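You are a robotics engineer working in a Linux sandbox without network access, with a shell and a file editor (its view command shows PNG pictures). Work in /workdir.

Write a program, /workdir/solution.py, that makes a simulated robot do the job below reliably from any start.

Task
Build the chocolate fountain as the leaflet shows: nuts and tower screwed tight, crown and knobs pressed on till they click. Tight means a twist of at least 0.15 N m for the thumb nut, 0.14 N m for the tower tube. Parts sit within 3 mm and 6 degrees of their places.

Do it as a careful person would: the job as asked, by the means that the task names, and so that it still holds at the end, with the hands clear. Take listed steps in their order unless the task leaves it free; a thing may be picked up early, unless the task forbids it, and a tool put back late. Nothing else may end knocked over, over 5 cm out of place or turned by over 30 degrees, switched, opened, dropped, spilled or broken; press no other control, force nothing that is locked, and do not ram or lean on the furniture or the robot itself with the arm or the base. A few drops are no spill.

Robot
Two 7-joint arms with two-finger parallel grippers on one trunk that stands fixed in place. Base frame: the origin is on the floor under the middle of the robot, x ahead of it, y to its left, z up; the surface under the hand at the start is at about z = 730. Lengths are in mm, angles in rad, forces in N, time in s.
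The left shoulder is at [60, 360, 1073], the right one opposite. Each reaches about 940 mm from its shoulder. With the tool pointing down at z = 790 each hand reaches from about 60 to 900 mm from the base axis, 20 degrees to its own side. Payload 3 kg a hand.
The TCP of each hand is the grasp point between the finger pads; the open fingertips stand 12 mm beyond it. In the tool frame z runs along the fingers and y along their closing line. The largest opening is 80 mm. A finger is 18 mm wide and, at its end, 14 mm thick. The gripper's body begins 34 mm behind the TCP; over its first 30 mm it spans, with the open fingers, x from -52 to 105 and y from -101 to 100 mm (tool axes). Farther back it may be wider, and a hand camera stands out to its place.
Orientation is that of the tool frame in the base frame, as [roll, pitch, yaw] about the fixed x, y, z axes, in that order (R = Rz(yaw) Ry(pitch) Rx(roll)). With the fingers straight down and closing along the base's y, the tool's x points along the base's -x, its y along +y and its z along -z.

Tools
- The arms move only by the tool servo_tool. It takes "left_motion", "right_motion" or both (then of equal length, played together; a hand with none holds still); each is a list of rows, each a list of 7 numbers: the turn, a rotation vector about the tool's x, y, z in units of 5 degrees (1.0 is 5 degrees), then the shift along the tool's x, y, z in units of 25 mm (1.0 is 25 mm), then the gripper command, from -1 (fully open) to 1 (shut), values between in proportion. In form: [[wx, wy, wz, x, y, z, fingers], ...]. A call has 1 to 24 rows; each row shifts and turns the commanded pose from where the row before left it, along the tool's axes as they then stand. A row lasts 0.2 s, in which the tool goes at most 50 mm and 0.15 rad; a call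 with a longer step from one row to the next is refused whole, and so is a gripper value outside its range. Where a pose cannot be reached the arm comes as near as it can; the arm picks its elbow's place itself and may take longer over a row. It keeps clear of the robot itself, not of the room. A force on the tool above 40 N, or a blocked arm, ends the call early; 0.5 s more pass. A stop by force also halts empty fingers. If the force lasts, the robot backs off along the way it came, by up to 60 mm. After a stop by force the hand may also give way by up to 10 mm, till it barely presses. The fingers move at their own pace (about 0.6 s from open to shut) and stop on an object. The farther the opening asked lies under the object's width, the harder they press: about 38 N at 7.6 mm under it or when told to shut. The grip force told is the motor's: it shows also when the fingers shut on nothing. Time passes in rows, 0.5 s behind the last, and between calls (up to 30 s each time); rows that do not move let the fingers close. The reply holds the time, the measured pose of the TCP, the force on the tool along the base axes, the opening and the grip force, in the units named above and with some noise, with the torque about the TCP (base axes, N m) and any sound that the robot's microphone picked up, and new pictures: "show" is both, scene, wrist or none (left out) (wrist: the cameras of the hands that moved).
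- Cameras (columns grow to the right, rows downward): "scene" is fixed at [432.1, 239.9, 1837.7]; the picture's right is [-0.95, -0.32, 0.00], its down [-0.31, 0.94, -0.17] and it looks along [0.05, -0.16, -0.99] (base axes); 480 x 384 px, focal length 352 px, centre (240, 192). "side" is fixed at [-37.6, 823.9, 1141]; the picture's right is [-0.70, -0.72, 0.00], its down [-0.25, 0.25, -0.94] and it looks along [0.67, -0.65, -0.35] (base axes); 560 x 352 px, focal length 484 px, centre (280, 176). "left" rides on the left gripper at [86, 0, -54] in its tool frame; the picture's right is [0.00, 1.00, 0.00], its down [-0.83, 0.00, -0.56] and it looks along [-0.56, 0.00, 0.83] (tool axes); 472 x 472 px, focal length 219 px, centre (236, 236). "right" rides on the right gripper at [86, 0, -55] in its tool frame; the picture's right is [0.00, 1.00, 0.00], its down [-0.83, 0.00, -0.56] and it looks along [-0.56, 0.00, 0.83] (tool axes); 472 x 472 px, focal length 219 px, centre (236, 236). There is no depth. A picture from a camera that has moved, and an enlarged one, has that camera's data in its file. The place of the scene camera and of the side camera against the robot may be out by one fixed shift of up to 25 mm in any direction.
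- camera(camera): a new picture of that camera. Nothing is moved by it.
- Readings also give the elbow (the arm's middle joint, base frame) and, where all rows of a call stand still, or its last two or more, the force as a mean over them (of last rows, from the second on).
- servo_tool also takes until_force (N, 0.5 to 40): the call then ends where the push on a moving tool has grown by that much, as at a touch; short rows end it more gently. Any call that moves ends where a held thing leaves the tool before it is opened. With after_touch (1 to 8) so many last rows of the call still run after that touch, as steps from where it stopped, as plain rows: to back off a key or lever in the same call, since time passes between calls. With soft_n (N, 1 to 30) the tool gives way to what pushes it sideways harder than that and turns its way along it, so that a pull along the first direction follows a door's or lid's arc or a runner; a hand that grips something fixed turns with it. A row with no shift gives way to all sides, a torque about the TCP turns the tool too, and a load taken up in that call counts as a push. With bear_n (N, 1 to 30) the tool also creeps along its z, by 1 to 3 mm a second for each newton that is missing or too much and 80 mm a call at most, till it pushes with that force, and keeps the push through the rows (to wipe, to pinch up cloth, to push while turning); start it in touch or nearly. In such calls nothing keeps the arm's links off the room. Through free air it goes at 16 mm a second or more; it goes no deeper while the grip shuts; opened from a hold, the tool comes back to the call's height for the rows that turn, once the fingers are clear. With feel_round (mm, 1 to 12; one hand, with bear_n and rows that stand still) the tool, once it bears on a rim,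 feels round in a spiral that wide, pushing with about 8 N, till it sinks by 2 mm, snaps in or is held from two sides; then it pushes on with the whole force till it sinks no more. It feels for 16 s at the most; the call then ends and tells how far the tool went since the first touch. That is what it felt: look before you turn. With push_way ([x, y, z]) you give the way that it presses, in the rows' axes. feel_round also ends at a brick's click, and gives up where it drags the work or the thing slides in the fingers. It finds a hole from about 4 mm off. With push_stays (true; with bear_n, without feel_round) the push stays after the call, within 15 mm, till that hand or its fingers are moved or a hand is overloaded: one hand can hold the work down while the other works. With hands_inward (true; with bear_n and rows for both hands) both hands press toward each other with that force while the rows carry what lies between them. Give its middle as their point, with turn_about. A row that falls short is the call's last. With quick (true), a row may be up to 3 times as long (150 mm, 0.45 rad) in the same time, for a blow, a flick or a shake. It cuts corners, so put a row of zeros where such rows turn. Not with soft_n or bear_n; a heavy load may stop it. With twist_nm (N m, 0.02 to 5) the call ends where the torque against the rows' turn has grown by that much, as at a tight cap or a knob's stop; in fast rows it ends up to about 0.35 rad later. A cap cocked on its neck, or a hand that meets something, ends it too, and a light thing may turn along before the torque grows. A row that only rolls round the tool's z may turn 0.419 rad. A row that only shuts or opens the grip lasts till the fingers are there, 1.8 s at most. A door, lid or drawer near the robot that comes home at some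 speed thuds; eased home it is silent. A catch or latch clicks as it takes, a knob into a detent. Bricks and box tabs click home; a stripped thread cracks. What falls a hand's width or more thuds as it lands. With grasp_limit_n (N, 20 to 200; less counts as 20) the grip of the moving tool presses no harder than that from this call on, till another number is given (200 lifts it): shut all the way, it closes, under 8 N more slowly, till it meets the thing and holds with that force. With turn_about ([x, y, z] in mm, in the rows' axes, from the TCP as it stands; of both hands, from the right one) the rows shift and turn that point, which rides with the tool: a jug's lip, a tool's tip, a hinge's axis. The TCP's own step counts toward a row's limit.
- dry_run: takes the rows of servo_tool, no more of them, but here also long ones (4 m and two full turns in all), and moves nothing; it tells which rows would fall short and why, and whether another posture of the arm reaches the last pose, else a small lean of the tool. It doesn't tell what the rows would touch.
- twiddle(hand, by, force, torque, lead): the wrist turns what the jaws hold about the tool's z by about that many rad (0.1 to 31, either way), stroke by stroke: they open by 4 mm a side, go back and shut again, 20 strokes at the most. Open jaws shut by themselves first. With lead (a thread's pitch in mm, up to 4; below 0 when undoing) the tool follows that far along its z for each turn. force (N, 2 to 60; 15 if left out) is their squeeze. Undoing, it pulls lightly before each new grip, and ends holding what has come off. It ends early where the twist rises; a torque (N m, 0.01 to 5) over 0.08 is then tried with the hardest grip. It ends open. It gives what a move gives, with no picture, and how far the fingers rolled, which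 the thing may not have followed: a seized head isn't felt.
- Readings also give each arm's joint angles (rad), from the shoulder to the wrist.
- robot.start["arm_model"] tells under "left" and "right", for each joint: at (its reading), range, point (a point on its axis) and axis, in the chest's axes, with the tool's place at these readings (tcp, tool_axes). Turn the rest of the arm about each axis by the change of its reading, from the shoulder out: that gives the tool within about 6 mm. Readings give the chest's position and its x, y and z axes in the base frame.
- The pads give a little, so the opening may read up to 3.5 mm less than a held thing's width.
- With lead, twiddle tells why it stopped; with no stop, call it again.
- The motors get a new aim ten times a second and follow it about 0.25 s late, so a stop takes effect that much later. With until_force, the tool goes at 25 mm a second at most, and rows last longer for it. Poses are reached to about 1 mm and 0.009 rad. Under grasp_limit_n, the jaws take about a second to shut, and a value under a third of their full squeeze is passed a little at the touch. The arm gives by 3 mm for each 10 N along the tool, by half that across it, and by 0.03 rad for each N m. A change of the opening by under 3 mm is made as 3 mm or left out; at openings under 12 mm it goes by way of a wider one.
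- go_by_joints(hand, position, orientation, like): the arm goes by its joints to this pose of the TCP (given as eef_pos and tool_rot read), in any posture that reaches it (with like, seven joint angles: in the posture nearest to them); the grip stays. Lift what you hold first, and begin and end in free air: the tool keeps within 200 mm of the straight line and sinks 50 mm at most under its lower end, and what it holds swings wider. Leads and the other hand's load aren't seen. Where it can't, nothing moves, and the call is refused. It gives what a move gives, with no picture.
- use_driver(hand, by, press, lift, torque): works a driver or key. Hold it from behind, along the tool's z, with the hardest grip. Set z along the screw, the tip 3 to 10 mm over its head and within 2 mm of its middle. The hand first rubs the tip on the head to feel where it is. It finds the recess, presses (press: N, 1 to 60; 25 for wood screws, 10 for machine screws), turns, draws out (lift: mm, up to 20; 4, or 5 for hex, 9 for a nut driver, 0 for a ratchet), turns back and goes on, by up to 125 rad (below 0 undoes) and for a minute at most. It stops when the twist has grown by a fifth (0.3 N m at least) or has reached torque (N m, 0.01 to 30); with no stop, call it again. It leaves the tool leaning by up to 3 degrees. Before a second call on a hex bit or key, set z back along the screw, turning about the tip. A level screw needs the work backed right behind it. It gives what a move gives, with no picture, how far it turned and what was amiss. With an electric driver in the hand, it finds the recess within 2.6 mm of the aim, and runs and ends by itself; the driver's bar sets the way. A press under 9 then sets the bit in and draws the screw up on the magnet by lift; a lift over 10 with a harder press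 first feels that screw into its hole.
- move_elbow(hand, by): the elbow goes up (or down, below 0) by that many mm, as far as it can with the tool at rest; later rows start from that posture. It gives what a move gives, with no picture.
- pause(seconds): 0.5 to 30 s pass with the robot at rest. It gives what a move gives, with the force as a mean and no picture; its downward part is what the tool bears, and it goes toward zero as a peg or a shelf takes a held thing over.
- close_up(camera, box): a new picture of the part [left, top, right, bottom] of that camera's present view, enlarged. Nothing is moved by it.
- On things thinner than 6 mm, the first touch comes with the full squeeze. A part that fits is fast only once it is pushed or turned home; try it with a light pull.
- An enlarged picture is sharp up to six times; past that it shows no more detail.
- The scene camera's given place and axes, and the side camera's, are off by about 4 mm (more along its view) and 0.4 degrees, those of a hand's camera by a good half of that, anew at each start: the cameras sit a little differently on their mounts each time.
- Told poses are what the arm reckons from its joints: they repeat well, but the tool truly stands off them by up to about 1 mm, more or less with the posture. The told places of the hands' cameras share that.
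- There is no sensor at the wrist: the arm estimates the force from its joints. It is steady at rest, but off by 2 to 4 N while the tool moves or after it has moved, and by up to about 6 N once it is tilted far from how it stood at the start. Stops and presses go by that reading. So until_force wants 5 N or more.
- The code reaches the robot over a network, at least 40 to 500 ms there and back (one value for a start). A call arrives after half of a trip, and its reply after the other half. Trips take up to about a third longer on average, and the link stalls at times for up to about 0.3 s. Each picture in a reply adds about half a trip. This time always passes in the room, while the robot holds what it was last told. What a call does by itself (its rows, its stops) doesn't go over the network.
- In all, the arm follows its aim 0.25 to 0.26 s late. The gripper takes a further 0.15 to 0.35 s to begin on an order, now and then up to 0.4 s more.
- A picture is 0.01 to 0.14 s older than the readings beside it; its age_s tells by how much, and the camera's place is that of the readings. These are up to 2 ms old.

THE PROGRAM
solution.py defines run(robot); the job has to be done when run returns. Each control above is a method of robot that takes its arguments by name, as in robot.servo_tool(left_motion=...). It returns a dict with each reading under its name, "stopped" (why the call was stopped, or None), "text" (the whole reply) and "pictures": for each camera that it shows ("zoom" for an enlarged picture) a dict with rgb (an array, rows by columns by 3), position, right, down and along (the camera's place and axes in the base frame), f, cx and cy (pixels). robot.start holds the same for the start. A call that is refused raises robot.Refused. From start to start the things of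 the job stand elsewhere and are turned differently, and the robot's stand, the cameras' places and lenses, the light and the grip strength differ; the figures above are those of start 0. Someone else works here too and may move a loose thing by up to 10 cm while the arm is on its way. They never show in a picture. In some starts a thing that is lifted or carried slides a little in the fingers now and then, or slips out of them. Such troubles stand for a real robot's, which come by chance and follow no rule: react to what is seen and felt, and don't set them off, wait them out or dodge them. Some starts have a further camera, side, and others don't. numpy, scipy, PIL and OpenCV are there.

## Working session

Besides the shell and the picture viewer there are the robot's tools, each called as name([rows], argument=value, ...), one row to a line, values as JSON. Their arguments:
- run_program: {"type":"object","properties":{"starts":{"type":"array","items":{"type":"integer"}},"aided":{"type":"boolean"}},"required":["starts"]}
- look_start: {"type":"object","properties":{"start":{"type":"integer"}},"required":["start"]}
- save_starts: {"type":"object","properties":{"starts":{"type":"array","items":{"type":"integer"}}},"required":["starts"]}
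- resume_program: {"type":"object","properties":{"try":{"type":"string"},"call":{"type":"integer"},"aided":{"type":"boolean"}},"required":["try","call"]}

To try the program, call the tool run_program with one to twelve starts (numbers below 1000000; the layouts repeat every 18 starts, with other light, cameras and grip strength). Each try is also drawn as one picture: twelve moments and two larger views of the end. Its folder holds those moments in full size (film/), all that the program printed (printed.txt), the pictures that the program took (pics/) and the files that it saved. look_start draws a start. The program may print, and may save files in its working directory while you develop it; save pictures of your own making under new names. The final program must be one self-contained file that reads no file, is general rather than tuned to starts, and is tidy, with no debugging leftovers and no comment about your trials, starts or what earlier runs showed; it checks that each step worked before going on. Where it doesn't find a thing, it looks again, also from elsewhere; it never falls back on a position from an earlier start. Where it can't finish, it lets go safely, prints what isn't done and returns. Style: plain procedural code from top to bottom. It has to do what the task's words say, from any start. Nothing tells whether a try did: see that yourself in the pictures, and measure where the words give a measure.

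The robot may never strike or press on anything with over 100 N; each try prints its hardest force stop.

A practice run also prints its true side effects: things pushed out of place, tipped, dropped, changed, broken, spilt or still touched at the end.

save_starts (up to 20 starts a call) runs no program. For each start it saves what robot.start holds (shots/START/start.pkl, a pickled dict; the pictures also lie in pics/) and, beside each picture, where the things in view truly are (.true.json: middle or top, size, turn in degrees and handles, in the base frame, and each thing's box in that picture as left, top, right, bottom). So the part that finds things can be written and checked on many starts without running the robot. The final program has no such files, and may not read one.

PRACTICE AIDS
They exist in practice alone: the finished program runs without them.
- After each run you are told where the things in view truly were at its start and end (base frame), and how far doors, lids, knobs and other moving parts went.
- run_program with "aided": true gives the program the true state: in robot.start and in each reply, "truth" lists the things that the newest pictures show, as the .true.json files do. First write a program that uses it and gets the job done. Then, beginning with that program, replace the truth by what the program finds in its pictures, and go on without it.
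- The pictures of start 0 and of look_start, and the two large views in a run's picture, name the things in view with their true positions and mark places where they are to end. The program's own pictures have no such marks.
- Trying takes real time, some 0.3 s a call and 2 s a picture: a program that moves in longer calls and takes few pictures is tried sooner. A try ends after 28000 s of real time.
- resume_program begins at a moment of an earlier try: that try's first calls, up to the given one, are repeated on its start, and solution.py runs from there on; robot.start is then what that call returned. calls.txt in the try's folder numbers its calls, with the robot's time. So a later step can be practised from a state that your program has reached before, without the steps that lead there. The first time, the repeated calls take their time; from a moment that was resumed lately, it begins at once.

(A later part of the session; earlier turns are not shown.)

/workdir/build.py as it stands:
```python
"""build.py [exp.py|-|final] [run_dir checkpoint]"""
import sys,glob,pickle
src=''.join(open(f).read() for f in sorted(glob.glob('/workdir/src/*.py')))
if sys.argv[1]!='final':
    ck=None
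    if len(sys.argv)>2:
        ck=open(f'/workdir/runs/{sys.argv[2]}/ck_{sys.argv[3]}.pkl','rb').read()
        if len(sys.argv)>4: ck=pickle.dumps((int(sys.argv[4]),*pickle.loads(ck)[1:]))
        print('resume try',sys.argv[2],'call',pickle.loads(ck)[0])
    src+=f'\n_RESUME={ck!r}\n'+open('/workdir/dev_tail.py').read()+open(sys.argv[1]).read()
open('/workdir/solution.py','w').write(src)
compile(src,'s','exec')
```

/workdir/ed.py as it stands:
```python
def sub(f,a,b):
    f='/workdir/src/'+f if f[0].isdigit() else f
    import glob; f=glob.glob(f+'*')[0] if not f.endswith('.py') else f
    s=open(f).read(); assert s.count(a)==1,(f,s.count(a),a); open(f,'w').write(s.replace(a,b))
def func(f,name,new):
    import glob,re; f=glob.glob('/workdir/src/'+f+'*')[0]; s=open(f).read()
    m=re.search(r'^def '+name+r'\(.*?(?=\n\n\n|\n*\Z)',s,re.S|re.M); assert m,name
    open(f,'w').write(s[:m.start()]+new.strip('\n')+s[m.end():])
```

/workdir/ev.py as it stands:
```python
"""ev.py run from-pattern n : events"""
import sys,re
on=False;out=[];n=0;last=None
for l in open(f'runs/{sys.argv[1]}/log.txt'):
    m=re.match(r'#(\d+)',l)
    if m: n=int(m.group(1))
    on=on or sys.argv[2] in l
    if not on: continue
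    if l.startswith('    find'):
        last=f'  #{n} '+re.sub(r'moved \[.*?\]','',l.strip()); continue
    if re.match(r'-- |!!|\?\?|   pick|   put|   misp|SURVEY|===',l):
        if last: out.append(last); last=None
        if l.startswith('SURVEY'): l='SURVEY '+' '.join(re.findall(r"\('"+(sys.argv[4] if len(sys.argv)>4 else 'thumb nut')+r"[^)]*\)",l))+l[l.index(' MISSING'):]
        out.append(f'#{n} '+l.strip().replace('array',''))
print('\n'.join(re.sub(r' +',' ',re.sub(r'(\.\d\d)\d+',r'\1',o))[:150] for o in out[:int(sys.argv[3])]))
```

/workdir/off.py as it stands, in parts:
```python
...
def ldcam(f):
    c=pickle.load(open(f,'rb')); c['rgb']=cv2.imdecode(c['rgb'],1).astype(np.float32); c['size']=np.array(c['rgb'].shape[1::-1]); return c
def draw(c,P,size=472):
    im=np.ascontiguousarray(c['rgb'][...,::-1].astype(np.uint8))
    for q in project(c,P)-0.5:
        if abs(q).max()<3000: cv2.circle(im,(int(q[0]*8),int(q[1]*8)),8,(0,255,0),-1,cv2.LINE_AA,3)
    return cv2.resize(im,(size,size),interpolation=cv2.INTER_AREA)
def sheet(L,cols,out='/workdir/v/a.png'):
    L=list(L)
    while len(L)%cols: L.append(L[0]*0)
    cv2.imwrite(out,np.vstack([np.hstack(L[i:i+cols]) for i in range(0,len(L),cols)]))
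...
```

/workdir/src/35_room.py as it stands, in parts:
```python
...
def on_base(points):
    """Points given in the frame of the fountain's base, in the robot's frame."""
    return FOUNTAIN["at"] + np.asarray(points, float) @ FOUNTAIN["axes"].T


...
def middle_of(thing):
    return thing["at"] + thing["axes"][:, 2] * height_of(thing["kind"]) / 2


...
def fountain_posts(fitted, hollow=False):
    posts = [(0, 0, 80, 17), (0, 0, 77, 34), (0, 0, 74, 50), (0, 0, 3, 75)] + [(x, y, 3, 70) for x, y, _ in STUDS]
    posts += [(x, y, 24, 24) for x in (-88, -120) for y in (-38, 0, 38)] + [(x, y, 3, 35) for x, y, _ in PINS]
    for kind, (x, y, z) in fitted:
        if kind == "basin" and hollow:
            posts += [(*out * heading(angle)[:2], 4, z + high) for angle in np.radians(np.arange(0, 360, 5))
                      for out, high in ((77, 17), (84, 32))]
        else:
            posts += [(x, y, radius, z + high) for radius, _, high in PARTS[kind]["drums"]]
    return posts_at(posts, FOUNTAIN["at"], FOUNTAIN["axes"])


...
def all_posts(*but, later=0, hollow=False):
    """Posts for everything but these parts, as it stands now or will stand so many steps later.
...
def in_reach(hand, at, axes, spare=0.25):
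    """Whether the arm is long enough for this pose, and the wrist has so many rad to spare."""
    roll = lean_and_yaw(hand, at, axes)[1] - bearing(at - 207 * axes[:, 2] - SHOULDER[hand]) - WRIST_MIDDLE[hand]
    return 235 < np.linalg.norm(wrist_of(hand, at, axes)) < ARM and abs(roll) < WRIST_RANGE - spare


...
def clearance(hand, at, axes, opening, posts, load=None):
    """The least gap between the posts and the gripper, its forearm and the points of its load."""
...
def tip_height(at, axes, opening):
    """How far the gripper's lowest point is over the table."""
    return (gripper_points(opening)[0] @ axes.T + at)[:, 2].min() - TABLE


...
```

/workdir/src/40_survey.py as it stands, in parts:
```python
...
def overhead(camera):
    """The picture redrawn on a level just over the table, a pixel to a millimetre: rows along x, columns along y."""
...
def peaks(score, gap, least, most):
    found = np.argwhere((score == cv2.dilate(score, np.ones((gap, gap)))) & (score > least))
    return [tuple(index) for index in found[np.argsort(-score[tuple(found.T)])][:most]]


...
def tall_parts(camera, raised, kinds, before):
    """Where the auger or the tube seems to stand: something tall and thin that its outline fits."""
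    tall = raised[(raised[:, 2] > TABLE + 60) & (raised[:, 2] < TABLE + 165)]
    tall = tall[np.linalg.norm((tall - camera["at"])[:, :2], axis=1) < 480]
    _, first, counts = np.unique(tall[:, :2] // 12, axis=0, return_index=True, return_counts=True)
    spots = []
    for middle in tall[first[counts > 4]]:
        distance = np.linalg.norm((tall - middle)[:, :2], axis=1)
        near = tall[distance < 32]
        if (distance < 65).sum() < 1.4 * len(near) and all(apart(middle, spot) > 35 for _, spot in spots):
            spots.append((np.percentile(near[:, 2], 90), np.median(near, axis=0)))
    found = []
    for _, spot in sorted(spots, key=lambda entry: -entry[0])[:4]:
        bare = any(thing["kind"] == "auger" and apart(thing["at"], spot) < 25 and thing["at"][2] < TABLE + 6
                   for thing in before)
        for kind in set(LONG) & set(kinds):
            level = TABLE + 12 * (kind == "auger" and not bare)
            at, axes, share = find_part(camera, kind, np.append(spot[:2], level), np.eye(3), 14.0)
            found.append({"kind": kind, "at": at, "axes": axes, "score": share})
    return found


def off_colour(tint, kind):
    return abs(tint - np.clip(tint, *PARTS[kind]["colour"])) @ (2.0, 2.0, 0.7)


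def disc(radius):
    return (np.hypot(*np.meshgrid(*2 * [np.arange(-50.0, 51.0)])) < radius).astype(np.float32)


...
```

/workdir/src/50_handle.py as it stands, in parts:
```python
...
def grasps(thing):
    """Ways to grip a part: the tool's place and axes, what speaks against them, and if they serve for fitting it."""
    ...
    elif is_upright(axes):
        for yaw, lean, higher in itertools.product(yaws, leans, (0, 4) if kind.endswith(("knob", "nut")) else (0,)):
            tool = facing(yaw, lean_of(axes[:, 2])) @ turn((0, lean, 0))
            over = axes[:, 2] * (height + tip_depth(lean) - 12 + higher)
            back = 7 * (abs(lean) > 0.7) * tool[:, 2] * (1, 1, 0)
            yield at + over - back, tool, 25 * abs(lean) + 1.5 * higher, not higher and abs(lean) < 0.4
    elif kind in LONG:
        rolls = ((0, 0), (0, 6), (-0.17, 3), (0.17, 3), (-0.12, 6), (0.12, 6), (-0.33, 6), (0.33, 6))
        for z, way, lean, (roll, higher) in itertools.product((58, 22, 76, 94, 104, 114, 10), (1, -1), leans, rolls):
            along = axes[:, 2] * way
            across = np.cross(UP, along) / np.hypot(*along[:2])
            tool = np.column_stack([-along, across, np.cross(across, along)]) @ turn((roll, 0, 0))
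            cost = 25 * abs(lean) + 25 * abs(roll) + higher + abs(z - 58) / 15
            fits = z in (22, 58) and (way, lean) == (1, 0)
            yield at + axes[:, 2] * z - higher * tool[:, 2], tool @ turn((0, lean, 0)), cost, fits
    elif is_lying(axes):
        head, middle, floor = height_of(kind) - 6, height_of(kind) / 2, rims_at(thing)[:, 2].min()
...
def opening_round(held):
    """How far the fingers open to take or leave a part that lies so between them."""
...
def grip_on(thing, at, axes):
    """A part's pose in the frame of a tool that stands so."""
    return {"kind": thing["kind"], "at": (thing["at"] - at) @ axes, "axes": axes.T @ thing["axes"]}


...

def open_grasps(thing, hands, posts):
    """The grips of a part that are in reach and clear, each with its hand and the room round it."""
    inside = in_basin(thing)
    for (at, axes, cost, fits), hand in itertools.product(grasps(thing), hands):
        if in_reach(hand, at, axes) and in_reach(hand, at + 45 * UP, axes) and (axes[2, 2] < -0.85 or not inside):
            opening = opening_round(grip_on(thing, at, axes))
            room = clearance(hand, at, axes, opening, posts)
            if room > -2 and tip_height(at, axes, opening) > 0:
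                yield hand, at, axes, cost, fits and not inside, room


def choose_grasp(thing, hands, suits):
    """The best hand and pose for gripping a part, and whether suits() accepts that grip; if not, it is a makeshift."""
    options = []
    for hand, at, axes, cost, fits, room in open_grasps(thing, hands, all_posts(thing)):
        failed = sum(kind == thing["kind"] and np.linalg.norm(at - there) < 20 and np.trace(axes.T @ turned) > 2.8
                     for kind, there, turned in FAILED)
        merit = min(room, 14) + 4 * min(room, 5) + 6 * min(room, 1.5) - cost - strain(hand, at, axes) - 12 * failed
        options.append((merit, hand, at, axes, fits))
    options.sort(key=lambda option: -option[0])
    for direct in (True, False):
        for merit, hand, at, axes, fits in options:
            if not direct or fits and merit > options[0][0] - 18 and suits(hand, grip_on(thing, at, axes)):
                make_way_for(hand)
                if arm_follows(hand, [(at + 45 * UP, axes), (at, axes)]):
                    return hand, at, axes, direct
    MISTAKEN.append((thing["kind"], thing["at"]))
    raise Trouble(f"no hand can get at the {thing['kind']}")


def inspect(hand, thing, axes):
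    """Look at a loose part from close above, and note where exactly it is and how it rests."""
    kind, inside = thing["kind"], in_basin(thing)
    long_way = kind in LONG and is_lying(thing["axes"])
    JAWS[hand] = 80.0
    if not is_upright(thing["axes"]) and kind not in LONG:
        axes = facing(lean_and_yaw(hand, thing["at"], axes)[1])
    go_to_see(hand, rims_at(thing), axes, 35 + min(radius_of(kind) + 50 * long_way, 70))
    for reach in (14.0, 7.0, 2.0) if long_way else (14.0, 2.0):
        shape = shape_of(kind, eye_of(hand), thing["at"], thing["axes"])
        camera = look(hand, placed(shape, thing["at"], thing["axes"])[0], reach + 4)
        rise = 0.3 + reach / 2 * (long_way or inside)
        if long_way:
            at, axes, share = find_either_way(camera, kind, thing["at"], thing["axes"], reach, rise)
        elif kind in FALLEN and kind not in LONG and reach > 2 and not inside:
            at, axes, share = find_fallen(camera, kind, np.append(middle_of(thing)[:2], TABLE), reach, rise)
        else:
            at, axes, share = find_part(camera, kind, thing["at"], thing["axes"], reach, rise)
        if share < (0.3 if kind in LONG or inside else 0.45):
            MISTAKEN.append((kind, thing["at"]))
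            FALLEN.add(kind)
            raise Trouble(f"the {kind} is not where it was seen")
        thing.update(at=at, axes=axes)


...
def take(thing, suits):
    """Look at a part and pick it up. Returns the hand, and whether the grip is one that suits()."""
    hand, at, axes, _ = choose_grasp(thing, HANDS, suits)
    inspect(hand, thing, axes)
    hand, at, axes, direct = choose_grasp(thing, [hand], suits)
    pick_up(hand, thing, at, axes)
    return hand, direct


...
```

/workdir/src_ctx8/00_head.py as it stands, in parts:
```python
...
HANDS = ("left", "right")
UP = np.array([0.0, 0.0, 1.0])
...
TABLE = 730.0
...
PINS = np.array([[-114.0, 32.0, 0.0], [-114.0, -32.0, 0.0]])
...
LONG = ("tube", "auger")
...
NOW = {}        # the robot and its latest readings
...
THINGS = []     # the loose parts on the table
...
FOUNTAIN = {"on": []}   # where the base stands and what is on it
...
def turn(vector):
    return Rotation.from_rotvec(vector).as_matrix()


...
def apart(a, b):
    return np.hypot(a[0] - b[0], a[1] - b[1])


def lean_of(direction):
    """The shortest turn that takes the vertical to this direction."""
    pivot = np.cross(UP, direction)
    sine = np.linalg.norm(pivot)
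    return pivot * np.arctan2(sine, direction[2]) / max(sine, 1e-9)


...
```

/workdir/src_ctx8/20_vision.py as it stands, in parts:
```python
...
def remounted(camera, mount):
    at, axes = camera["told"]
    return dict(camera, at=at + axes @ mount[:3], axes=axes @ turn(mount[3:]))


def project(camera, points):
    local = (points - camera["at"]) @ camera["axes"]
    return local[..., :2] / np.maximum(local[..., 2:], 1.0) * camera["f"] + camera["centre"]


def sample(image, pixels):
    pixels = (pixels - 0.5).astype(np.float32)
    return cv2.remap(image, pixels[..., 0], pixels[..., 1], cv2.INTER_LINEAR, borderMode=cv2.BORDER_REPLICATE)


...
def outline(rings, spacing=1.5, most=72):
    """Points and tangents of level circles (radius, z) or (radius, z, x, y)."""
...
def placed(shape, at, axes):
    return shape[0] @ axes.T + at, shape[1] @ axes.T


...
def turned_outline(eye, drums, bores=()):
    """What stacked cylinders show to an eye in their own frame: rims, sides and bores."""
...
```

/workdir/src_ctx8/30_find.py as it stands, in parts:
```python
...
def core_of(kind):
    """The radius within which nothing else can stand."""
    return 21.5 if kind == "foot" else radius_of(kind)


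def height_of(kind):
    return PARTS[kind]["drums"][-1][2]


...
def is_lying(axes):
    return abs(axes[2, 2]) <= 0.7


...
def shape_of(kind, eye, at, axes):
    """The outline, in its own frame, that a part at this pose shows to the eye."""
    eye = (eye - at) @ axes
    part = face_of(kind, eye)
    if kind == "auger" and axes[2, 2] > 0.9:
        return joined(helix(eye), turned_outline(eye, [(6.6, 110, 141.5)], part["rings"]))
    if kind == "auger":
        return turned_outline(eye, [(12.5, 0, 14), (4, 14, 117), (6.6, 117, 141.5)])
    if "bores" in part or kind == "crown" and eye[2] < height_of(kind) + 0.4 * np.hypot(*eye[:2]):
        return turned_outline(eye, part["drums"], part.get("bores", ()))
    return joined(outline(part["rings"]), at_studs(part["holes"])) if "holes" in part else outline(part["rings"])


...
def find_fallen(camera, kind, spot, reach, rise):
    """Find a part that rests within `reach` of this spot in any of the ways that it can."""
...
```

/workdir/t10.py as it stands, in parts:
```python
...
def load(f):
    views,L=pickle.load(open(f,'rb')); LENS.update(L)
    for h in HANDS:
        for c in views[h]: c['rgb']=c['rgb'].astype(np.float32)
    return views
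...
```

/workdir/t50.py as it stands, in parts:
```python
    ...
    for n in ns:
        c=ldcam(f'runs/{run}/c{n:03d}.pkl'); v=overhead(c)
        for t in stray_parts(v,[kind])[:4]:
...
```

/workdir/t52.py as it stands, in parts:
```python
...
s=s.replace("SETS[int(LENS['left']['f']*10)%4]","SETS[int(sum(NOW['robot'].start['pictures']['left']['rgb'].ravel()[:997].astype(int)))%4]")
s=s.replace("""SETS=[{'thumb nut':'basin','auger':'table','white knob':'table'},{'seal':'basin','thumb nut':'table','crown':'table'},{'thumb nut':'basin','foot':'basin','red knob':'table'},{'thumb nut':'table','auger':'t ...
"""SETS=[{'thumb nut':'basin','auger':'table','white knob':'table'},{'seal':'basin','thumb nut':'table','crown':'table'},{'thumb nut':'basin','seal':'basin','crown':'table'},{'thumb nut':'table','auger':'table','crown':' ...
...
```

```bash
cd /workdir && cat > t56.py <<'E'
exec(open('off.py').read())
L=[]
def tile(c,P,t,txt,half=60):
    im=np.ascontiguousarray(c['rgb'][...,::-1].astype(np.uint8)); k=230/(2*half)
    p=project(c,P).astype(int); im=cv2.resize(np.pad(im,((half,half),(half,half),(0,0)))[p[1]:p[1]+2*half,p[0]:p[0]+2*half],(230,230))
    if t:
        for q in (project(c,placed(shape_of(t['kind'],c['at'],t['at'],t['axes']),t['at'],t['axes'])[0])-p+half)*k: cv2.circle(im,(int(q[0]),int(q[1])),0,(0,255,0),-1)
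    cv2.putText(im,txt,(2,14),0,0.5,(0,255,255)); L.append(im)
for run,ns,kind,spot in (('046_start344',(537,557,576,561,581),'white knob',(425,-263)),('046_start346',(476,490,504),'crown',(472,-234)),('046_start349',(489,503,517,),'crown',(472,-258))):
    for n in ns:
        try: c=ldcam(f'runs/{run}/c{n:03d}.pkl')
        except Exception: continue
        sp=np.array([*spot,TABLE]); wide=c['rgb'].shape[0]>600
        at,axes,share=find_fallen(c,kind,sp,8.0 if wide else 14.,0.5); t=dict(kind=kind,at=at,axes=axes)
        txt=f'{run[-3:]} {n} {share:.2f}'
        if wide:
            v=overhead(c); tint=v['tint']-v['wood']
            i=(int(spot[0]-220),int(spot[1]-v['grid'][0,0,1])); print(txt,middle_of(t),axes[:,2],'tint',np.percentile(tint[i[0]-8:i[0]+9,i[1]-8:i[1]+9].reshape(-1,3),[10,50,90],axis=0).T.round(2).tolist())
        tile(c,sp+15*UP,t,txt,60 if wide else 170)
sheet(L,5)
E
python3 t56.py | sed 's/\(\.[0-9][0-9]\)[0-9]*/\1/g'; grep -E "^#(56[01]|58[01]) " runs/046_start344/log.txt | cut -c1-60
```

```text
344 537 0.53 [ 427.61 -264.74  742.27] [ 1.   -0.08  0.  ] tint [[-0.26, -0.25, -0.22], [-0.3, -0.29, -0.27], [0.46, 0.6, 0.66]]
344 557 0.50 [ 429.6  -268.6   742.27] [0.09 1.   0.  ] tint [[-0.25, -0.24, -0.22], [-0.29, -0.28, -0.26], [0.39, 0.52, 0.57]]
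344 576 0.59 [ 426.96 -264.92  742.27] [ 0.99 -0.12  0.  ] tint [[-0.27, -0.26, -0.24], [-0.31, -0.3, -0.28], [0.63, 0.72, 0.8]]
346 476 0.48 [ 472.44 -233.54  754.97] [0.95 0.27 0.15] tint [[-0.28, -0.26, -0.21], [-0.41, -0.38, -0.33], [-0.36, -0.14, 0.02]]
346 490 0.50 [ 472.03 -233.95  754.98] [0.95 0.28 0.15] tint [[-0.25, -0.23, -0.17], [-0.31, -0.28, -0.21], [-0.54, -0.12, 0.28]]
346 504 0.49 [ 472.64 -233.96  754.97] [0.95 0.28 0.15] tint [[-0.26, -0.24, -0.16], [-0.36, -0.33, -0.29], [-0.6, -0.22, -0.09]]
349 489 0.42 [ 473.7  -255.59  754.97] [0.9  0.42 0.15] tint [[-0.28, -0.26, -0.23], [-0.35, -0.33, -0.3], [0.05, 0.2, 0.34]]
349 503 0.41 [ 473.5  -256.97  754.98] [0.89 0.43 0.15] tint [[-0.29, -0.27, -0.23], [-0.4, -0.38, -0.31], [-0.2, 0.18, 0.5]]
349 517 0.47 [ 474.35 -256.19  754.97] [0.89 0.43 0.15] tint [[-0.28, -0.26, -0.21], [-0.37, -0.35, -0.29], [-0.14, 0.05, 0.17]]
#560 dry every row is in reach
#561 servo right=11 t1459 [ 495.1 -269.5  801.9] F[2.5 1.1 1
#580 servo right=24 t1521 [ 359.  -255.9  803.4] F[-0.6 -0.6
#581 servo right=1 t1522 [ 359.1 -256.   803.7] F[-0.7 -1.2 
```

View /workdir/v/a.png

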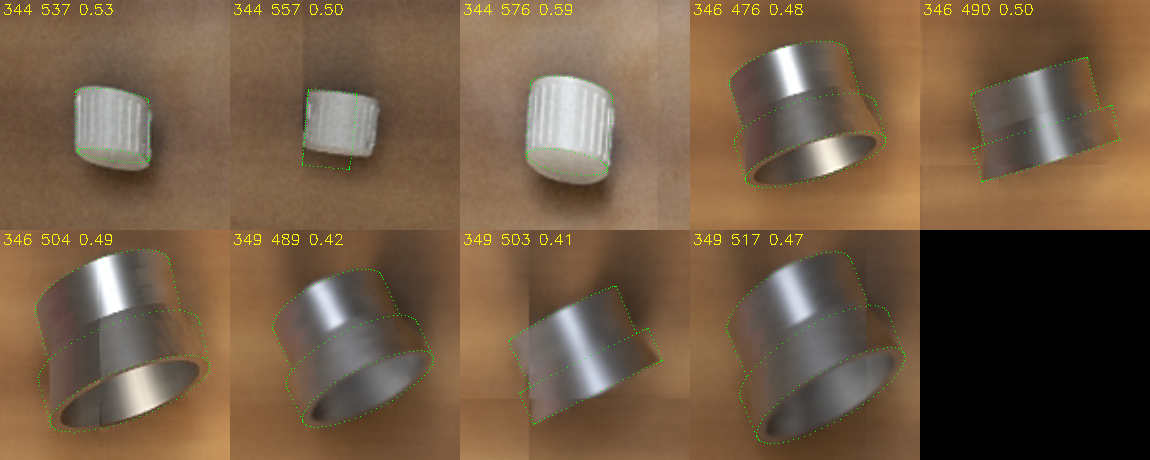

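```bash
cd /workdir && cat > t57.py <<'E'
exec(open('off.py').read())
import sys
exec(open('t56.py').read().split('for run,ns')[0].split('\n',1)[1])
C=[('046_start344',562,'white knob',(427,-264)),('046_start344',582,'white knob',(427,-264)),('044_start327',None,'red knob',(432,-196)),('044_start338',None,'red knob',(465,-252)),
 ('046_start344',557,'white knob',(425,-263)),('046_start346',476,'crown',(472,-234)),('046_start346',490,'crown',(472,-234)),('046_start349',489,'crown',(472,-258)),('046_start349',503,'crown',(472,-258)),('046_start349',517,'crown',(472,-258))]
for run,n,kind,spot in C:
    sp=np.array([*spot,TABLE])
    if n is None:
        n0={'044_start327':509,'044_start338':480}[run]
        n=min(k for k in range(n0+1,n0+30) if glob.glob(f'runs/{run}/c{k:03d}.pkl'))
    c=ldcam(f'runs/{run}/c{n:03d}.pkl'); wide=c['rgb'].shape[0]>600
    at,axes,share=find_fallen(c,kind,sp,8.0 if wide else 14.,0.5); t=dict(kind=kind,at=at,axes=axes)
    print(run,n,round(share,2),middle_of(t),axes[:,2])
    tile(c,sp+13*UP,t,f'{run[-3:]} {n} {share:.2f}',60 if wide else 130)
sheet(L,5)
E
python3 - <<'E'
from ed import *
sub('20','''    if "bores" in part or kind == "crown" and eye[2] < height_of(kind) + 0.4 * np.hypot(*eye[:2]):
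        return turned_outline(eye, part["drums"], part.get("bores", ()))
''','''    if kind == "crown" and eye[2] < height_of(kind) + 0.4 * np.hypot(*eye[:2]):
        return turned_outline(eye, [(21.5, 0, 18), (26, 29.5, 30)], [(22.9, 30)])
    if "bores" in part:
        return turned_outline(eye, part["drums"], part["bores"])
''') if 0 else None
sub('30','''    if "bores" in part or kind == "crown" and eye[2] < height_of(kind) + 0.4 * np.hypot(*eye[:2]):
        return turned_outline(eye, part["drums"], part.get("bores", ()))
''','''    if kind == "crown" and eye[2] < height_of(kind) + 0.4 * np.hypot(*eye[:2]):
        return turned_outline(eye, [(21.5, 0, 18), (26, 29.5, 30)], [(22.9, 30)])
    if "bores" in part:
        return turned_outline(eye, part["drums"], part["bores"])
''')
E
python3 t57.py
```

```text
046_start344 562 0.42 [ 427.   -264.53  742.26] [ 0.99 -0.13  0.  ]
046_start344 582 0.52 [ 426.41 -262.99  742.25] [ 0.99 -0.13  0.  ]
044_start327 514 0.7 [ 431.32 -195.25  742.26] [0.92 0.39 0.  ]
044_start338 485 0.7 [ 464.53 -250.84  742.28] [-0.88 -0.48 -0.  ]
046_start344 557 0.5 [ 429.6  -268.6   742.27] [0.09 1.   0.  ]
046_start346 476 0.52 [ 472.5  -233.53  754.98] [0.95 0.28 0.15]
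046_start346 490 0.43 [ 472.3  -233.92  754.98] [0.95 0.27 0.15]
046_start349 489 0.46 [ 473.58 -255.49  754.99] [0.89 0.43 0.15]
046_start349 503 0.44 [ 473.83 -256.79  754.98] [0.89 0.43 0.15]
046_start349 517 0.51 [ 474.35 -256.25  754.98] [0.89 0.42 0.15]
```

View /workdir/v/a.png

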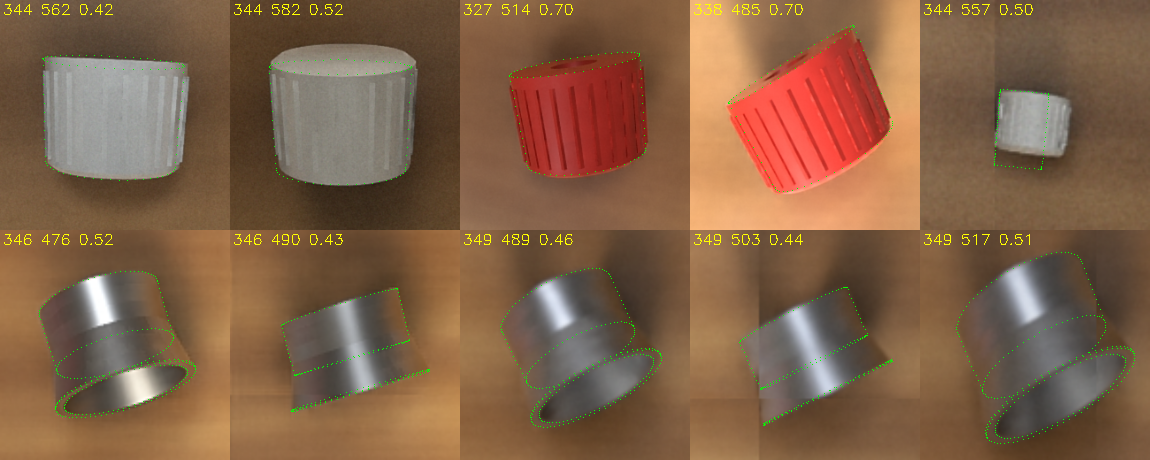

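```bash
cd /workdir && cat > t58.py <<'E'
exec(open('off.py').read())
from multiprocessing import Pool
def job(a):
    run,n,kind,spot=a
    c=ldcam(f'runs/{run}/c{n:03d}.pkl'); view=overhead(c)
    tint = view["tint"] - view["wood"]
    bare = ((abs(tint[..., 0]) < 0.17) & (tint[..., 1] > -0.28) & view["seen"]).astype(np.float32)
    tint[..., 2] -= cv2.blur(tint[..., 2] * bare, (81, 81)) / (cv2.blur(bare, (81, 81)) + 1e-3)
    inner, outer = disc(core_of(kind) + 3), disc(core_of(kind) + 22) - disc(core_of(kind) + 10)
    match = ((off_colour(tint, kind) < 0.1) & view["seen"]).astype(np.float32)
    score = cv2.filter2D(match, -1, inner / inner.sum()) * cv2.filter2D(bare, -1, outer / outer.sum())
    out=[]
    for i in peaks(cv2.GaussianBlur(score,(0,0),2),31,0.15,8):
        p=np.append(view['grid'][i][:2],TABLE); sh=find_fallen(c,kind,p,8.0,0.5)[2]
        out.append(f"{'*' if apart(p,spot)<20 else ''}{int(p[0])},{int(p[1])}:{score[i]:.2f}/{sh:.2f}")
    i=(int(spot[0]-220),int(spot[1]-view['grid'][0,0,1]))
    return f'{run[-3:]} {n} at true {score[i]:.2f} '+' '.join(out)
C=[('046_start346',n,'crown',(472,-234)) for n in (476,490,504)]+[('046_start349',n,'crown',(472,-258)) for n in (489,503,517)]+[('046_start344',n,'white knob',(427,-264)) for n in (537,557,576)]
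with Pool(4) as p: print('\n'.join(p.map(job,C)))
E
nproc; OMP_NUM_THREADS=1 python3 t58.py
```

```text
2
346 476 at true 0.49 1016,-240:1.00/0.07 1016,-239:1.00/0.07 1017,-244:1.00/0.07 1017,-243:1.00/0.07 1017,-242:1.00/0.07 1017,-241:1.00/0.07 1018,-246:1.00/0.07 1018,-245:1.00/0.07
346 490 at true 0.39 695,-92:0.98/0.24 748,-71:0.96/0.24 579,-419:0.83/0.44 466,-364:0.72/0.39 711,-9:0.63/0.42 915,-323:0.58/0.15 614,-469:0.55/0.16 460,-323:0.53/0.25
346 504 at true 0.52 1058,-354:1.00/0.05 1058,-353:1.00/0.05 1059,-356:1.00/0.00 1059,-355:1.00/0.04 1056,-353:1.00/0.05 1057,-354:1.00/0.05 1059,-353:1.00/0.05 1059,-354:1.00/0.04
349 489 at true 0.56 998,-241:0.62/0.11 *474,-256:0.56/0.45 803,-169:0.54/0.35 1005,-314:0.53/0.09 1059,-243:0.52/0.00 1000,-389:0.39/0.12 933,-170:0.38/0.30 598,93:0.35/0.32
349 503 at true 0.50 772,-297:1.00/0.18 785,-244:0.99/0.17 281,-365:0.84/0.29 281,-396:0.83/0.16 803,-167:0.69/0.31 269,-107:0.55/0.21 874,-170:0.54/0.55 929,-168:0.54/0.56
349 517 at true 0.59 1048,-211:1.00/0.16 1012,-230:0.99/0.18 1059,-251:0.98/0.18 793,-236:0.85/0.19 *473,-256:0.59/0.51 939,-165:0.39/0.51 898,-168:0.35/0.39 791,11:0.32/0.27
344 537 at true 0.74 *429,-265:0.75/0.53 1051,-106:0.69/0.17 1050,-142:0.67/0.18 1049,-183:0.63/0.13 836,-88:0.57/0.37 369,-408:0.54/0.26 1045,-239:0.53/0.13 794,220:0.38/0.20
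344 557 at true 0.65 285,-371:0.91/0.33 *427,-264:0.65/0.54 364,-410:0.55/0.29 431,-518:0.54/0.36 283,-178:0.37/0.34 280,-137:0.37/0.40 813,21:0.35/0.22 821,-45:0.34/0.22
344 576 at true 0.76 1059,-200:0.91/0.13 1049,-146:0.79/0.15 *428,-265:0.77/0.62 1046,-94:0.73/0.18 835,-88:0.55/0.33 991,-73:0.53/0.40 803,132:0.35/0.24 812,59:0.35/0.24
```

```bash
cd /workdir && python3 - <<'E'
from ed import *
sub('40','''        score = cv2.filter2D(match, -1, inner / inner.sum()) * cv2.filter2D(bare, -1, outer / outer.sum())
''','''        score = cv2.filter2D(match, -1, inner / inner.sum()) * cv2.filter2D(bare - match, -1, outer / outer.sum())
''')
sub('40','''"axes": axes, "score": share})
    return found


def stand_posts''','''"axes": axes, "score": share + 0.25 * score[index]})
    return found


def stand_posts''')
sub('50','''        if share < (0.3 if kind in LONG or inside else 0.45):''','''        if share < (0.3 if kind in LONG or inside or is_lying(axes) else 0.45):''')
sub('30','''[(21.5, 0, 18), (26, 29.5, 30)]''','''[(21.5, 0, 15), (26, 29.5, 30)]''')
s=open('t58.py').read().replace("cv2.filter2D(bare, -1, outer","cv2.filter2D(bare - match, -1, outer").replace('Pool(4)','Pool(2)')
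s=s.replace("with Pool","C+=[('044_start335',n,'thumb nut',(410,118)) for n in (294,298,350,354)]+[('044_start324',209,'thumb nut',(0,0))]\nwith Pool").replace("i=(int(spot[0]-220),int(spot[1]-view['grid'][0,0,1]))","").replace(" at true {score[i]:.2f}","")
open('t58.py','w').write(s)
E
OMP_NUM_THREADS=1 python3 t58.py | cut -c1-150
```

```text
346 476 950,-154:0.52/0.10 *472,-234:0.49/0.53 951,-188:0.44/0.10 1021,-207:0.43/0.08 1051,-136:0.32/0.08 410,109:0.31/0.25 388,-141:0.23/0.28 388,-14
346 490 692,-100:0.50/0.28 *475,-236:0.39/0.43 760,-70:0.24/0.30 385,-139:0.20/0.24 386,-141:0.20/0.23 385,-138:0.20/0.26 385,-137:0.20/0.25 385,-136:
346 504 956,-145:0.70/0.08 1001,-134:0.53/0.00 *471,-234:0.52/0.58 1012,-304:0.34/0.04 959,-273:0.29/0.08 409,-138:0.23/0.14 841,-120:0.19/0.14 680,-1
349 489 *474,-256:0.56/0.44 784,-219:0.35/0.08 357,-110:0.25/0.10 689,-59:0.24/0.27 984,-241:0.20/0.08 691,25:0.18/0.29
349 503 738,-303:0.54/0.15 278,-357:0.52/0.35 *476,-259:0.50/0.44 769,-322:0.48/0.16 790,-245:0.44/0.19 784,-216:0.38/0.32 269,-105:0.37/0.21 740,-263
349 517 *473,-256:0.59/0.49 791,-272:0.57/0.11 1002,-215:0.37/0.21 681,-56:0.25/0.27 687,25:0.17/0.33
344 537 *429,-265:0.75/0.53 1053,-97:0.26/0.13 365,-407:0.24/0.27 1044,-140:0.22/0.17 832,-95:0.21/0.38 944,-86:0.18/0.69
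344 557 281,-370:0.68/0.24 *427,-264:0.65/0.54 328,-367:0.56/0.34 278,-134:0.21/0.48 430,-516:0.22/0.36 358,-405:0.20/0.32
344 576 *428,-265:0.75/0.62 1059,-198:0.50/0.11 1059,-71:0.31/0.30 830,-95:0.22/0.38 995,-81:0.19/0.39
335 294 492,232:0.72/0.80 *427,121:0.53/0.63 629,523:0.32/0.26 403,20:0.30/0.38 384,216:0.27/0.25 458,515:0.24/0.40 551,513:0.23/0.40 512,167:0.23/0.3
335 298 387,-101:0.36/0.29 557,-86:0.33/0.34 671,-166:0.30/0.40 386,-201:0.30/0.29 535,-245:0.25/0.49 729,118:0.22/0.32 563,66:0.21/0.27 675,-241:0.17
335 350 495,233:0.70/0.82 *421,122:0.65/0.63 564,-117:0.41/0.35 391,251:0.38/0.34 632,525:0.38/0.22 404,13:0.32/0.34 558,512:0.28/0.36 448,512:0.28/0.
335 354 570,-330:0.24/0.29 554,-380:0.20/0.34
324 209 993,-78:0.52/0.33 375,-69:0.45/0.29 337,-27:0.39/0.35 381,-132:0.38/0.27 868,-110:0.37/0.42 512,22:0.32/0.35 705,-256:0.31/0.32 338,-181:0.30/
```

```bash
cd /workdir && python3 ev.py 046_start346 'SURVEY' 200 sleeve | grep -E "sleeve" | head -7; grep -n "" runs/046_start341/calls.txt | sed -n '265,267p' | cut -c1-100; python3 build.py e11.py 046_start341 07 266
```

```text
#14 SURVEY ('sleeve', [403.0, 545.0], 0.72) ('sleeve', [580.0, -424.0], 0.64) MISSING []
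#334 -- sleeve t 981.9
 #337 find sleeve [401.43 545.44 729.97] share 1.0
#340 pick sleeve left [401.43 545.44 744.97] lean 0.0 room 40.0
#375 -- sleeve t 1059.7
 #378 find sleeve [ 583.37 -423.52 730.01] share 0.3
#378 !! TROUBLE the sleeve is not where it was seen
265:265 806.3 s servo_tool
266:266 810.1 s servo_tool
267:267 812.4 s servo_tool
resume try 046_start341 call 266
```

resume_program(try="046_start341", call=266)

```text
start 341: the program ran to its end; ended at 1129 s after 95 calls; force stops 0; side effects: none; picture: runs/047_start341/film.png
truly, at the start (base frame, mm): fountain base middle [689.0, 94.0, 767.0], turned -106.0 degrees; fountain basin middle [546.0, 309.0, 746.0], turned -90.0 degrees; shaft seal middle [526.0, 129.0, 734.0], turned 27.0 degrees; tower foot middle [755.0, 300.0, 741.0], turned 146.0 degrees; auger middle [729.0, -147.0, 814.0], turned -89.0 degrees; large tier middle [768.0, 452.0, 743.0], turned -84.0 degrees; spacer sleeve middle [453.0, 474.0, 737.0], turned -168.0 degrees; medium tier middle [589.0, -273.0, 742.0], turned -175.0 degrees; spacer sleeve middle [588.0, 481.0, 737.0], turned -105.0 degrees; small tier middle [462.0, -247.0, 741.0], turned 146.0 degrees; thumb nut middle [475.0, 58.0, 745.0], turned 73.0 degrees; thumb nut middle [641.0, -67.0, 745.0], turned -38.0 degrees; thumb nut middle [461.0, -37.0, 745.0], turned -74.0 degrees; tower tube middle [568.0, -21.0, 750.0], turned 8.0 degrees; crown middle [537.0, -81.0, 745.0], turned -22.0 degrees; heat knob middle [547.0, -153.0, 739.0], turned 9.0 degrees
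truly, at the end (base frame, mm): fountain base middle [689.0, 94.0, 767.0], turned -107.0 degrees; fountain basin middle [719.0, 86.0, 796.0], turned 12.0 degrees; shaft seal middle [719.0, 86.0, 787.0], turned 28.0 degrees; tower foot middle [710.0, 78.0, 794.0], turned 132.0 degrees; auger middle [618.0, -8.0, 743.0], turned -135.0 degrees; large tier middle [768.0, 452.0, 743.0], turned -84.0 degrees; spacer sleeve middle [453.0, 474.0, 737.0], turned -168.0 degrees; medium tier middle [589.0, -273.0, 742.0], turned -175.0 degrees; spacer sleeve middle [588.0, 481.0, 737.0], turned -105.0 degrees; small tier middle [462.0, -247.0, 741.0], turned 146.0 degrees; thumb nut middle [709.0, 128.0, 807.0], turned 131.0 degrees; thumb nut middle [686.0, 55.0, 807.0], turned -81.0 degrees; thumb nut middle [760.0, 72.0, 802.0], turned -109.0 degrees; tower tube middle [718.0, 86.0, 854.0], turned 59.0 degrees; crown middle [537.0, -81.0, 745.0], turned -22.0 degrees; heat knob middle [547.0, -153.0, 739.0], turned 9.0 degrees
the auger is not where it was seen
no hand can get at the auger
no hand can get at the auger
the auger is not where it was seen
no hand can get at the auger
EXC aise
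                         ~~~~^^^
  File "solution.py", line 1891, in note
    if X['n']>=7: raise RuntimeError('dev stop')
                  ^^^^^^^^^^^^^^^^^^^^^^^^^^^^^^
RuntimeError: dev stop
```

```bash
cd /workdir && python3 ev.py 047_start341 '' 30 auger | cut -c1-110 | head -16; cat > t59.py <<'E'
exec(open('off.py').read())
n,st,now=pickle.load(open('runs/046_start341/ck_07.pkl','rb'))
for k,v in st.items():
    if k=='X': continue
    g=globals()[k]; g.clear(); g.extend(v) if isinstance(g,list) else g.update(v)
NOW.update(now)
THINGS[:]=[t for t in THINGS if t['kind']!='auger']
ax=np.array([-.707,.707,0]); t=dict(kind='auger',at=np.array([668,-58,743.5]),axes=turn(lean_of(ax)))
posts=all_posts(t); R=[]
for a,A,c,f in grasps(t):
    h=grip_on(t,a,A); o=opening_round(h)
    for hand in HANDS:
        if in_reach(hand,a,A): R.append((round(float(clearance(hand,a,A,o,posts)),1),round(float(tip_height(a,A,o)),1),hand[0],round(float(-h['at']@h['axes'][:,2])),A[:,2].round(2).tolist(),round(c)))
for r in [r for r in sorted(R,reverse=True) if r[1]>-1][:8]: print(r)
E
python3 t59.py
```

```text
#282 SURVEY ('auger', [725.0, -144.0], 1.0) MISSING []
#282 -- auger t 849.9
 #284 find auger [ 714.3 -146.81 742.17] share 0.29
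#284 !! TROUBLE the auger is not where it was seen
#301 SURVEY ('auger', [668.0, -59.0], 0.71) MISSING []
#301 -- auger t 912.3
#301 !! TROUBLE no hand can get at the auger
#315 SURVEY ('auger', [572.0, 39.0], 0.67) MISSING []
#315 -- auger t 962.0
#315 !! TROUBLE no hand can get at the auger
#329 SURVEY ('auger', [861.0, 304.0], 0.41) MISSING []
#329 -- auger t 1015.9
 #331 find auger [852.41 159.18 744.6 ] share 0.2
#331 !! TROUBLE the auger is not where it was seen
#347 SURVEY ('auger', [565.0, 72.0], 0.43) MISSING []
#347 -- auger t 1076.1
(-7.1, 0.6, 'r', 10, [-0.3, 0.44, -0.85], 26)
(-7.5, 0.7, 'r', 114, [0.56, -0.44, -0.71], 32)
(-7.5, 0.7, 'r', 10, [-0.44, 0.56, -0.71], 32)
(-8.6, 0.7, 'r', 22, [-0.44, 0.56, -0.71], 31)
(-9.5, 0.6, 'r', 114, [0.44, -0.3, -0.85], 26)
(-9.5, 0.6, 'r', 114, [0.44, -0.3, -0.85], 26)
(-9.5, 0.6, 'l', 114, [0.44, -0.3, -0.85], 26)
(-10.2, 1.4, 'r', 10, [-0.13, 0.29, -0.95], 20)
```

```bash
cd /workdir && python3 - <<'E'
from ed import *
sub('50','''        for z, way, lean, (roll, higher) in itertools.product((58, 22, 76, 94, 104, 114, 10), (1, -1), leans, rolls):''',
'''        levels = 58, 22, 76, 94, 104, 114, 10, height_of(kind) - 5
        for z, way, lean, (roll, higher) in itertools.product(levels, (1, -1), leans, rolls):''')
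E
python3 t59.py
```

```text
(0.1, 1.5, 'r', 137, [0.56, -0.44, -0.71], 34)
(-3.7, 4.6, 'r', 137, [0.5, -0.5, -0.71], 31)
(-3.7, -0.8, 'r', 137, [0.23, 0.23, -0.95], 19)
(-3.7, -0.8, 'r', 137, [0.23, 0.23, -0.95], 19)
(-3.7, -0.8, 'l', 137, [0.23, 0.23, -0.95], 19)
(-3.7, -0.8, 'l', 137, [0.23, 0.23, -0.95], 19)
(-6.6, 1.5, 'r', 137, [0.44, -0.3, -0.85], 28)
(-6.6, 1.5, 'r', 137, [0.44, -0.3, -0.85], 28)
```

```bash
cd /workdir && python3 build.py e11.py 046_start341 07 266
```

```text
resume try 046_start341 call 266
```

resume_program(try="046_start341", call=266)

```text
start 341: the program ran to its end; ended at 1166 s after 113 calls; force stops 0; side effects: fountain base is still touched; picture: runs/048_start341/film.png
truly, at the start (base frame, mm): fountain base middle [689.0, 94.0, 767.0], turned -106.0 degrees; fountain basin middle [546.0, 309.0, 746.0], turned -90.0 degrees; shaft seal middle [526.0, 129.0, 734.0], turned 27.0 degrees; tower foot middle [755.0, 300.0, 741.0], turned 146.0 degrees; auger middle [729.0, -147.0, 814.0], turned -89.0 degrees; large tier middle [768.0, 452.0, 743.0], turned -84.0 degrees; spacer sleeve middle [453.0, 474.0, 737.0], turned -168.0 degrees; medium tier middle [589.0, -273.0, 742.0], turned -175.0 degrees; spacer sleeve middle [588.0, 481.0, 737.0], turned -105.0 degrees; small tier middle [462.0, -247.0, 741.0], turned 146.0 degrees; thumb nut middle [475.0, 58.0, 745.0], turned 73.0 degrees; thumb nut middle [641.0, -67.0, 745.0], turned -38.0 degrees; thumb nut middle [461.0, -37.0, 745.0], turned -74.0 degrees; tower tube middle [568.0, -21.0, 750.0], turned 8.0 degrees; crown middle [537.0, -81.0, 745.0], turned -22.0 degrees; heat knob middle [547.0, -153.0, 739.0], turned 9.0 degrees
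truly, at the end (base frame, mm): fountain base middle [689.0, 94.0, 767.0], turned -107.0 degrees; fountain basin middle [719.0, 86.0, 796.0], turned 12.0 degrees; tower foot middle [710.0, 78.0, 794.0], turned 132.0 degrees; auger middle [618.0, -8.0, 743.0], turned -135.0 degrees; large tier middle [768.0, 452.0, 743.0], turned -84.0 degrees; spacer sleeve middle [453.0, 474.0, 737.0], turned -168.0 degrees; medium tier middle [589.0, -273.0, 742.0], turned -175.0 degrees; spacer sleeve middle [588.0, 481.0, 737.0], turned -105.0 degrees; small tier middle [462.0, -247.0, 741.0], turned 146.0 degrees; thumb nut middle [709.0, 128.0, 807.0], turned 131.0 degrees; thumb nut middle [686.0, 55.0, 807.0], turned -81.0 degrees; thumb nut middle [760.0, 72.0, 802.0], turned -109.0 degrees; tower tube middle [718.0, 86.0, 854.0], turned 59.0 degrees; crown middle [537.0, -81.0, 745.0], turned -22.0 degrees; heat knob middle [547.0, -153.0, 739.0], turned 9.0 degrees; flow knob middle [793.0, -92.0, 739.0], turned -16.0 degrees
the auger is not properly between the fingers
the auger is not where it was seen
no hand can get at the auger
no hand can get at the auger
the auger is not where it was seen
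EXC aise
                         ~~~~^^^
  File "solution.py", line 1892, in note
    if X['n']>=7: raise RuntimeError('dev stop')
                  ^^^^^^^^^^^^^^^^^^^^^^^^^^^^^^
RuntimeError: dev stop
```

```bash
cd /workdir && python3 ev.py 048_start341 '' 22 auger | cut -c1-110
```

```text
#282 SURVEY ('auger', [725.0, -144.0], 1.0) MISSING []
#282 -- auger t 856.2
 #284 find auger [ 706.52 -152.76 742.06] share 0.3
#287 pick auger right [ 712.77 -145.85 883.87] lean 0.26 room 40.0
#291 !! TROUBLE the auger is not properly between the fingers
#306 SURVEY ('auger', [707.0, -153.0], 1.0) MISSING []
#306 -- auger t 918.2
 #308 find auger [ 712.73 -161.35 742.33] share 0.29
#308 !! TROUBLE the auger is not where it was seen
#324 SURVEY ('auger', [676.0, -66.0], 0.67) MISSING []
#324 -- auger t 976.8
#324 !! TROUBLE no hand can get at the auger
#338 SURVEY ('auger', [578.0, 33.0], 0.61) MISSING []
#338 -- auger t 1028.6
#338 !! TROUBLE no hand can get at the auger
#352 SURVEY ('auger', [863.0, 312.0], 0.44) MISSING []
#352 -- auger t 1083.0
 #354 find auger [847.34 162. 730.58] share 0.12
#354 !! TROUBLE the auger is not where it was seen
#370 SURVEY ('auger', [666.0, -56.0], 0.75) MISSING []
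#370 -- auger t 1143.4
 #372 find auger [568.85 43.2 743.66] share 0.46
```

```bash
cd /workdir && grep -v "^    " runs/048_start341/log.txt | grep -A7 "pick auger" | tail -8 | cut -c1-190; grep "find auger" runs/048_start341/log.txt | tail -2 | cut -c1-100
```

```text
   pick auger right [571.59  39.25 749.71] lean 0.77 room 0.4
#377 servo right=7 t1162 [571.5  39.3 780.4] F[-1.   0.2  0. ] M[-0.11  0.22  0.16] o25.5 g0.1 j[0.6 0.8 0.3] 
#378 servo right=6 until_force=9 t1164 [572.1  39.1 756.2] F[-2.5 -2.   1. ] M[0.06 0.1  0.26] o25.2 g0.0 j[0.6 0.9 0.3] stopped in row 6 (right hand): the force on the tool changed by as mu
#379 servo right=2 until_force=9 t1166 [572.1  39.2 756.3] F[-2.  -1.9  1.4] M[-0.06  0.08  0.19] o25.2 g0.1 j[0.6 0.9 0.3] stopped in row 2 (right hand): the force on the tool changed by as
!! TROUBLE the fingers met something on their way to the auger
  File "solution.py", line 1335, in pick_up
  File "solution.py", line 1315, in grip
<run_path>.Trouble: the fingers met something on their way to the auger
    find auger [668.09 -57.17 742.01] moved [-0.06 -0.04 -0.15] share 0.56
    find auger [568.85  43.2  743.66] moved [ 0.34 -0.12  0.01] share 0.46
```

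```bash
cd /workdir && cat > p19.py <<'E'
from ed import *
sub('35','''    posts += [(x, y, 24, 24) for x in (-88, -120) for y in (-38, 0, 38)] + [(x, y, 3, 35) for x, y, _ in PINS]
''','''    posts += [(x, y, 24, 24) for x in (-88, -120) for y in (-38, 0, 38)] + [(-137, y, 7, 24) for y in (-55, 55)]
    posts += [(x, y, 3, 35) for x, y, _ in PINS]
''')
sub('50','''        levels = 58''','''        rolls += ((-0.33, 10.5), (0.33, 10.5)) * (kind == "auger")
        levels = 58''')
sub('50','''def open_grasps(thing, hands, posts):
    """The grips of a part that are in reach and clear, each with its hand and the room round it."""''','''def open_grasps(thing, hands, posts, doubt=2.0):
    """The grips of a part that are in reach and clear but for so many mm, each with its hand and the room round it."""''')
sub('50','''if room > -2 and tip_height(at, axes, opening) > 0:''','''if room > -doubt and tip_height(at, axes, opening) > 0:''')
sub('50','''def choose_grasp(thing, hands, suits):''','''def choose_grasp(thing, hands, suits, doubt):''')
sub('50','''in open_grasps(thing, hands, all_posts(thing)):''','''in open_grasps(thing, hands, all_posts(thing), doubt):''')
sub('50','''choose_grasp(thing, HANDS, suits)''','''choose_grasp(thing, HANDS, suits, 10.0)''')
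sub('50','''choose_grasp(thing, [hand], suits)''','''choose_grasp(thing, [hand], suits, 2.0)''')
E
python3 p19.py; python3 t59.py | head -4; cat > t60.py <<'E'
exec(open('off.py').read())
n,st,now=pickle.load(open('runs/046_start341/ck_07.pkl','rb')); FOUNTAIN.update(st['FOUNTAIN'])
c=ldcam('runs/046_start341/c283.pkl')
P=np.array(fountain_posts([])); P=P[(P[:,3]>753)&(P[:,3]<755)]
sheet([draw(c,np.vstack([outline([(r,z,x,y)],1.0,200)[0] for x,y,r,z in P]),472)],1)
E
python3 t60.py; python3 - <<'E'
import pickle
n,st,now=pickle.load(open('/workdir/runs/046_start341/ck_07.pkl','rb'))
st['THINGS'][:]=[t for t in st['THINGS'] if t['kind']!='auger']; st['FALLEN'].add('auger')
pickle.dump((n,st,now),open('/workdir/runs/046_start341/ck_slip.pkl','wb'))
E
python3 build.py e11.py 046_start341 slip 266
```

```text
(7.9, -0.8, 'r', 10, [0.01, 0.43, -0.9], 29)
(7.9, -0.8, 'l', 10, [0.01, 0.43, -0.9], 29)
(4.0, 1.2, 'r', 10, [0.23, 0.23, -0.95], 22)
(4.0, 1.2, 'r', 10, [0.23, 0.23, -0.95], 22)
resume try 046_start341 call 266
```

View /workdir/v/a.png

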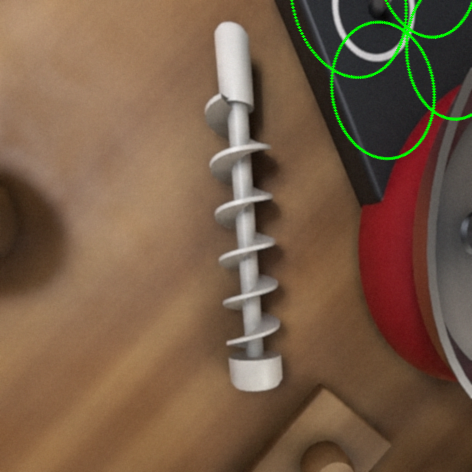

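```bash
cd /workdir && cat > t61.py <<'E'
exec(open('off.py').read())
L=[]
for run,k in (('046_start341',8),('046_start344',8),('046_start349',8)):
    n,st,now=pickle.load(open(f'runs/{run}/ck_07.pkl','rb')); FOUNTAIN.update(st['FOUNTAIN'])
    c=min((ldcam(f'runs/{run}/c{k:03d}.pkl') for k in (8,12)),key=lambda c:apart(c['at'],FOUNTAIN['at']))
    c=remounted(c,st['MOUNT']['left' if c['at'][1]>30 else 'right'])
    xs,ys=np.arange(-170,-20,.4),np.arange(-80,80,.4)
    G=on_base(np.stack(np.broadcast_arrays(xs[:,None],ys[None],24.),-1)); im=np.clip(sample(c['rgb'],project(c,G))*1.8,0,255)[...,::-1].astype(np.uint8).copy()
    for x in (-150,-140,-60,-40): im[int((x+170)/.4),::4]=(0,255,0)
    for y in (-70,-60,60,70): im[::4,int((y+80)/.4)]=(0,255,0)
    L.append(im)
sheet(L,3)
E
python3 t61.py
```

```text
(no output)
```

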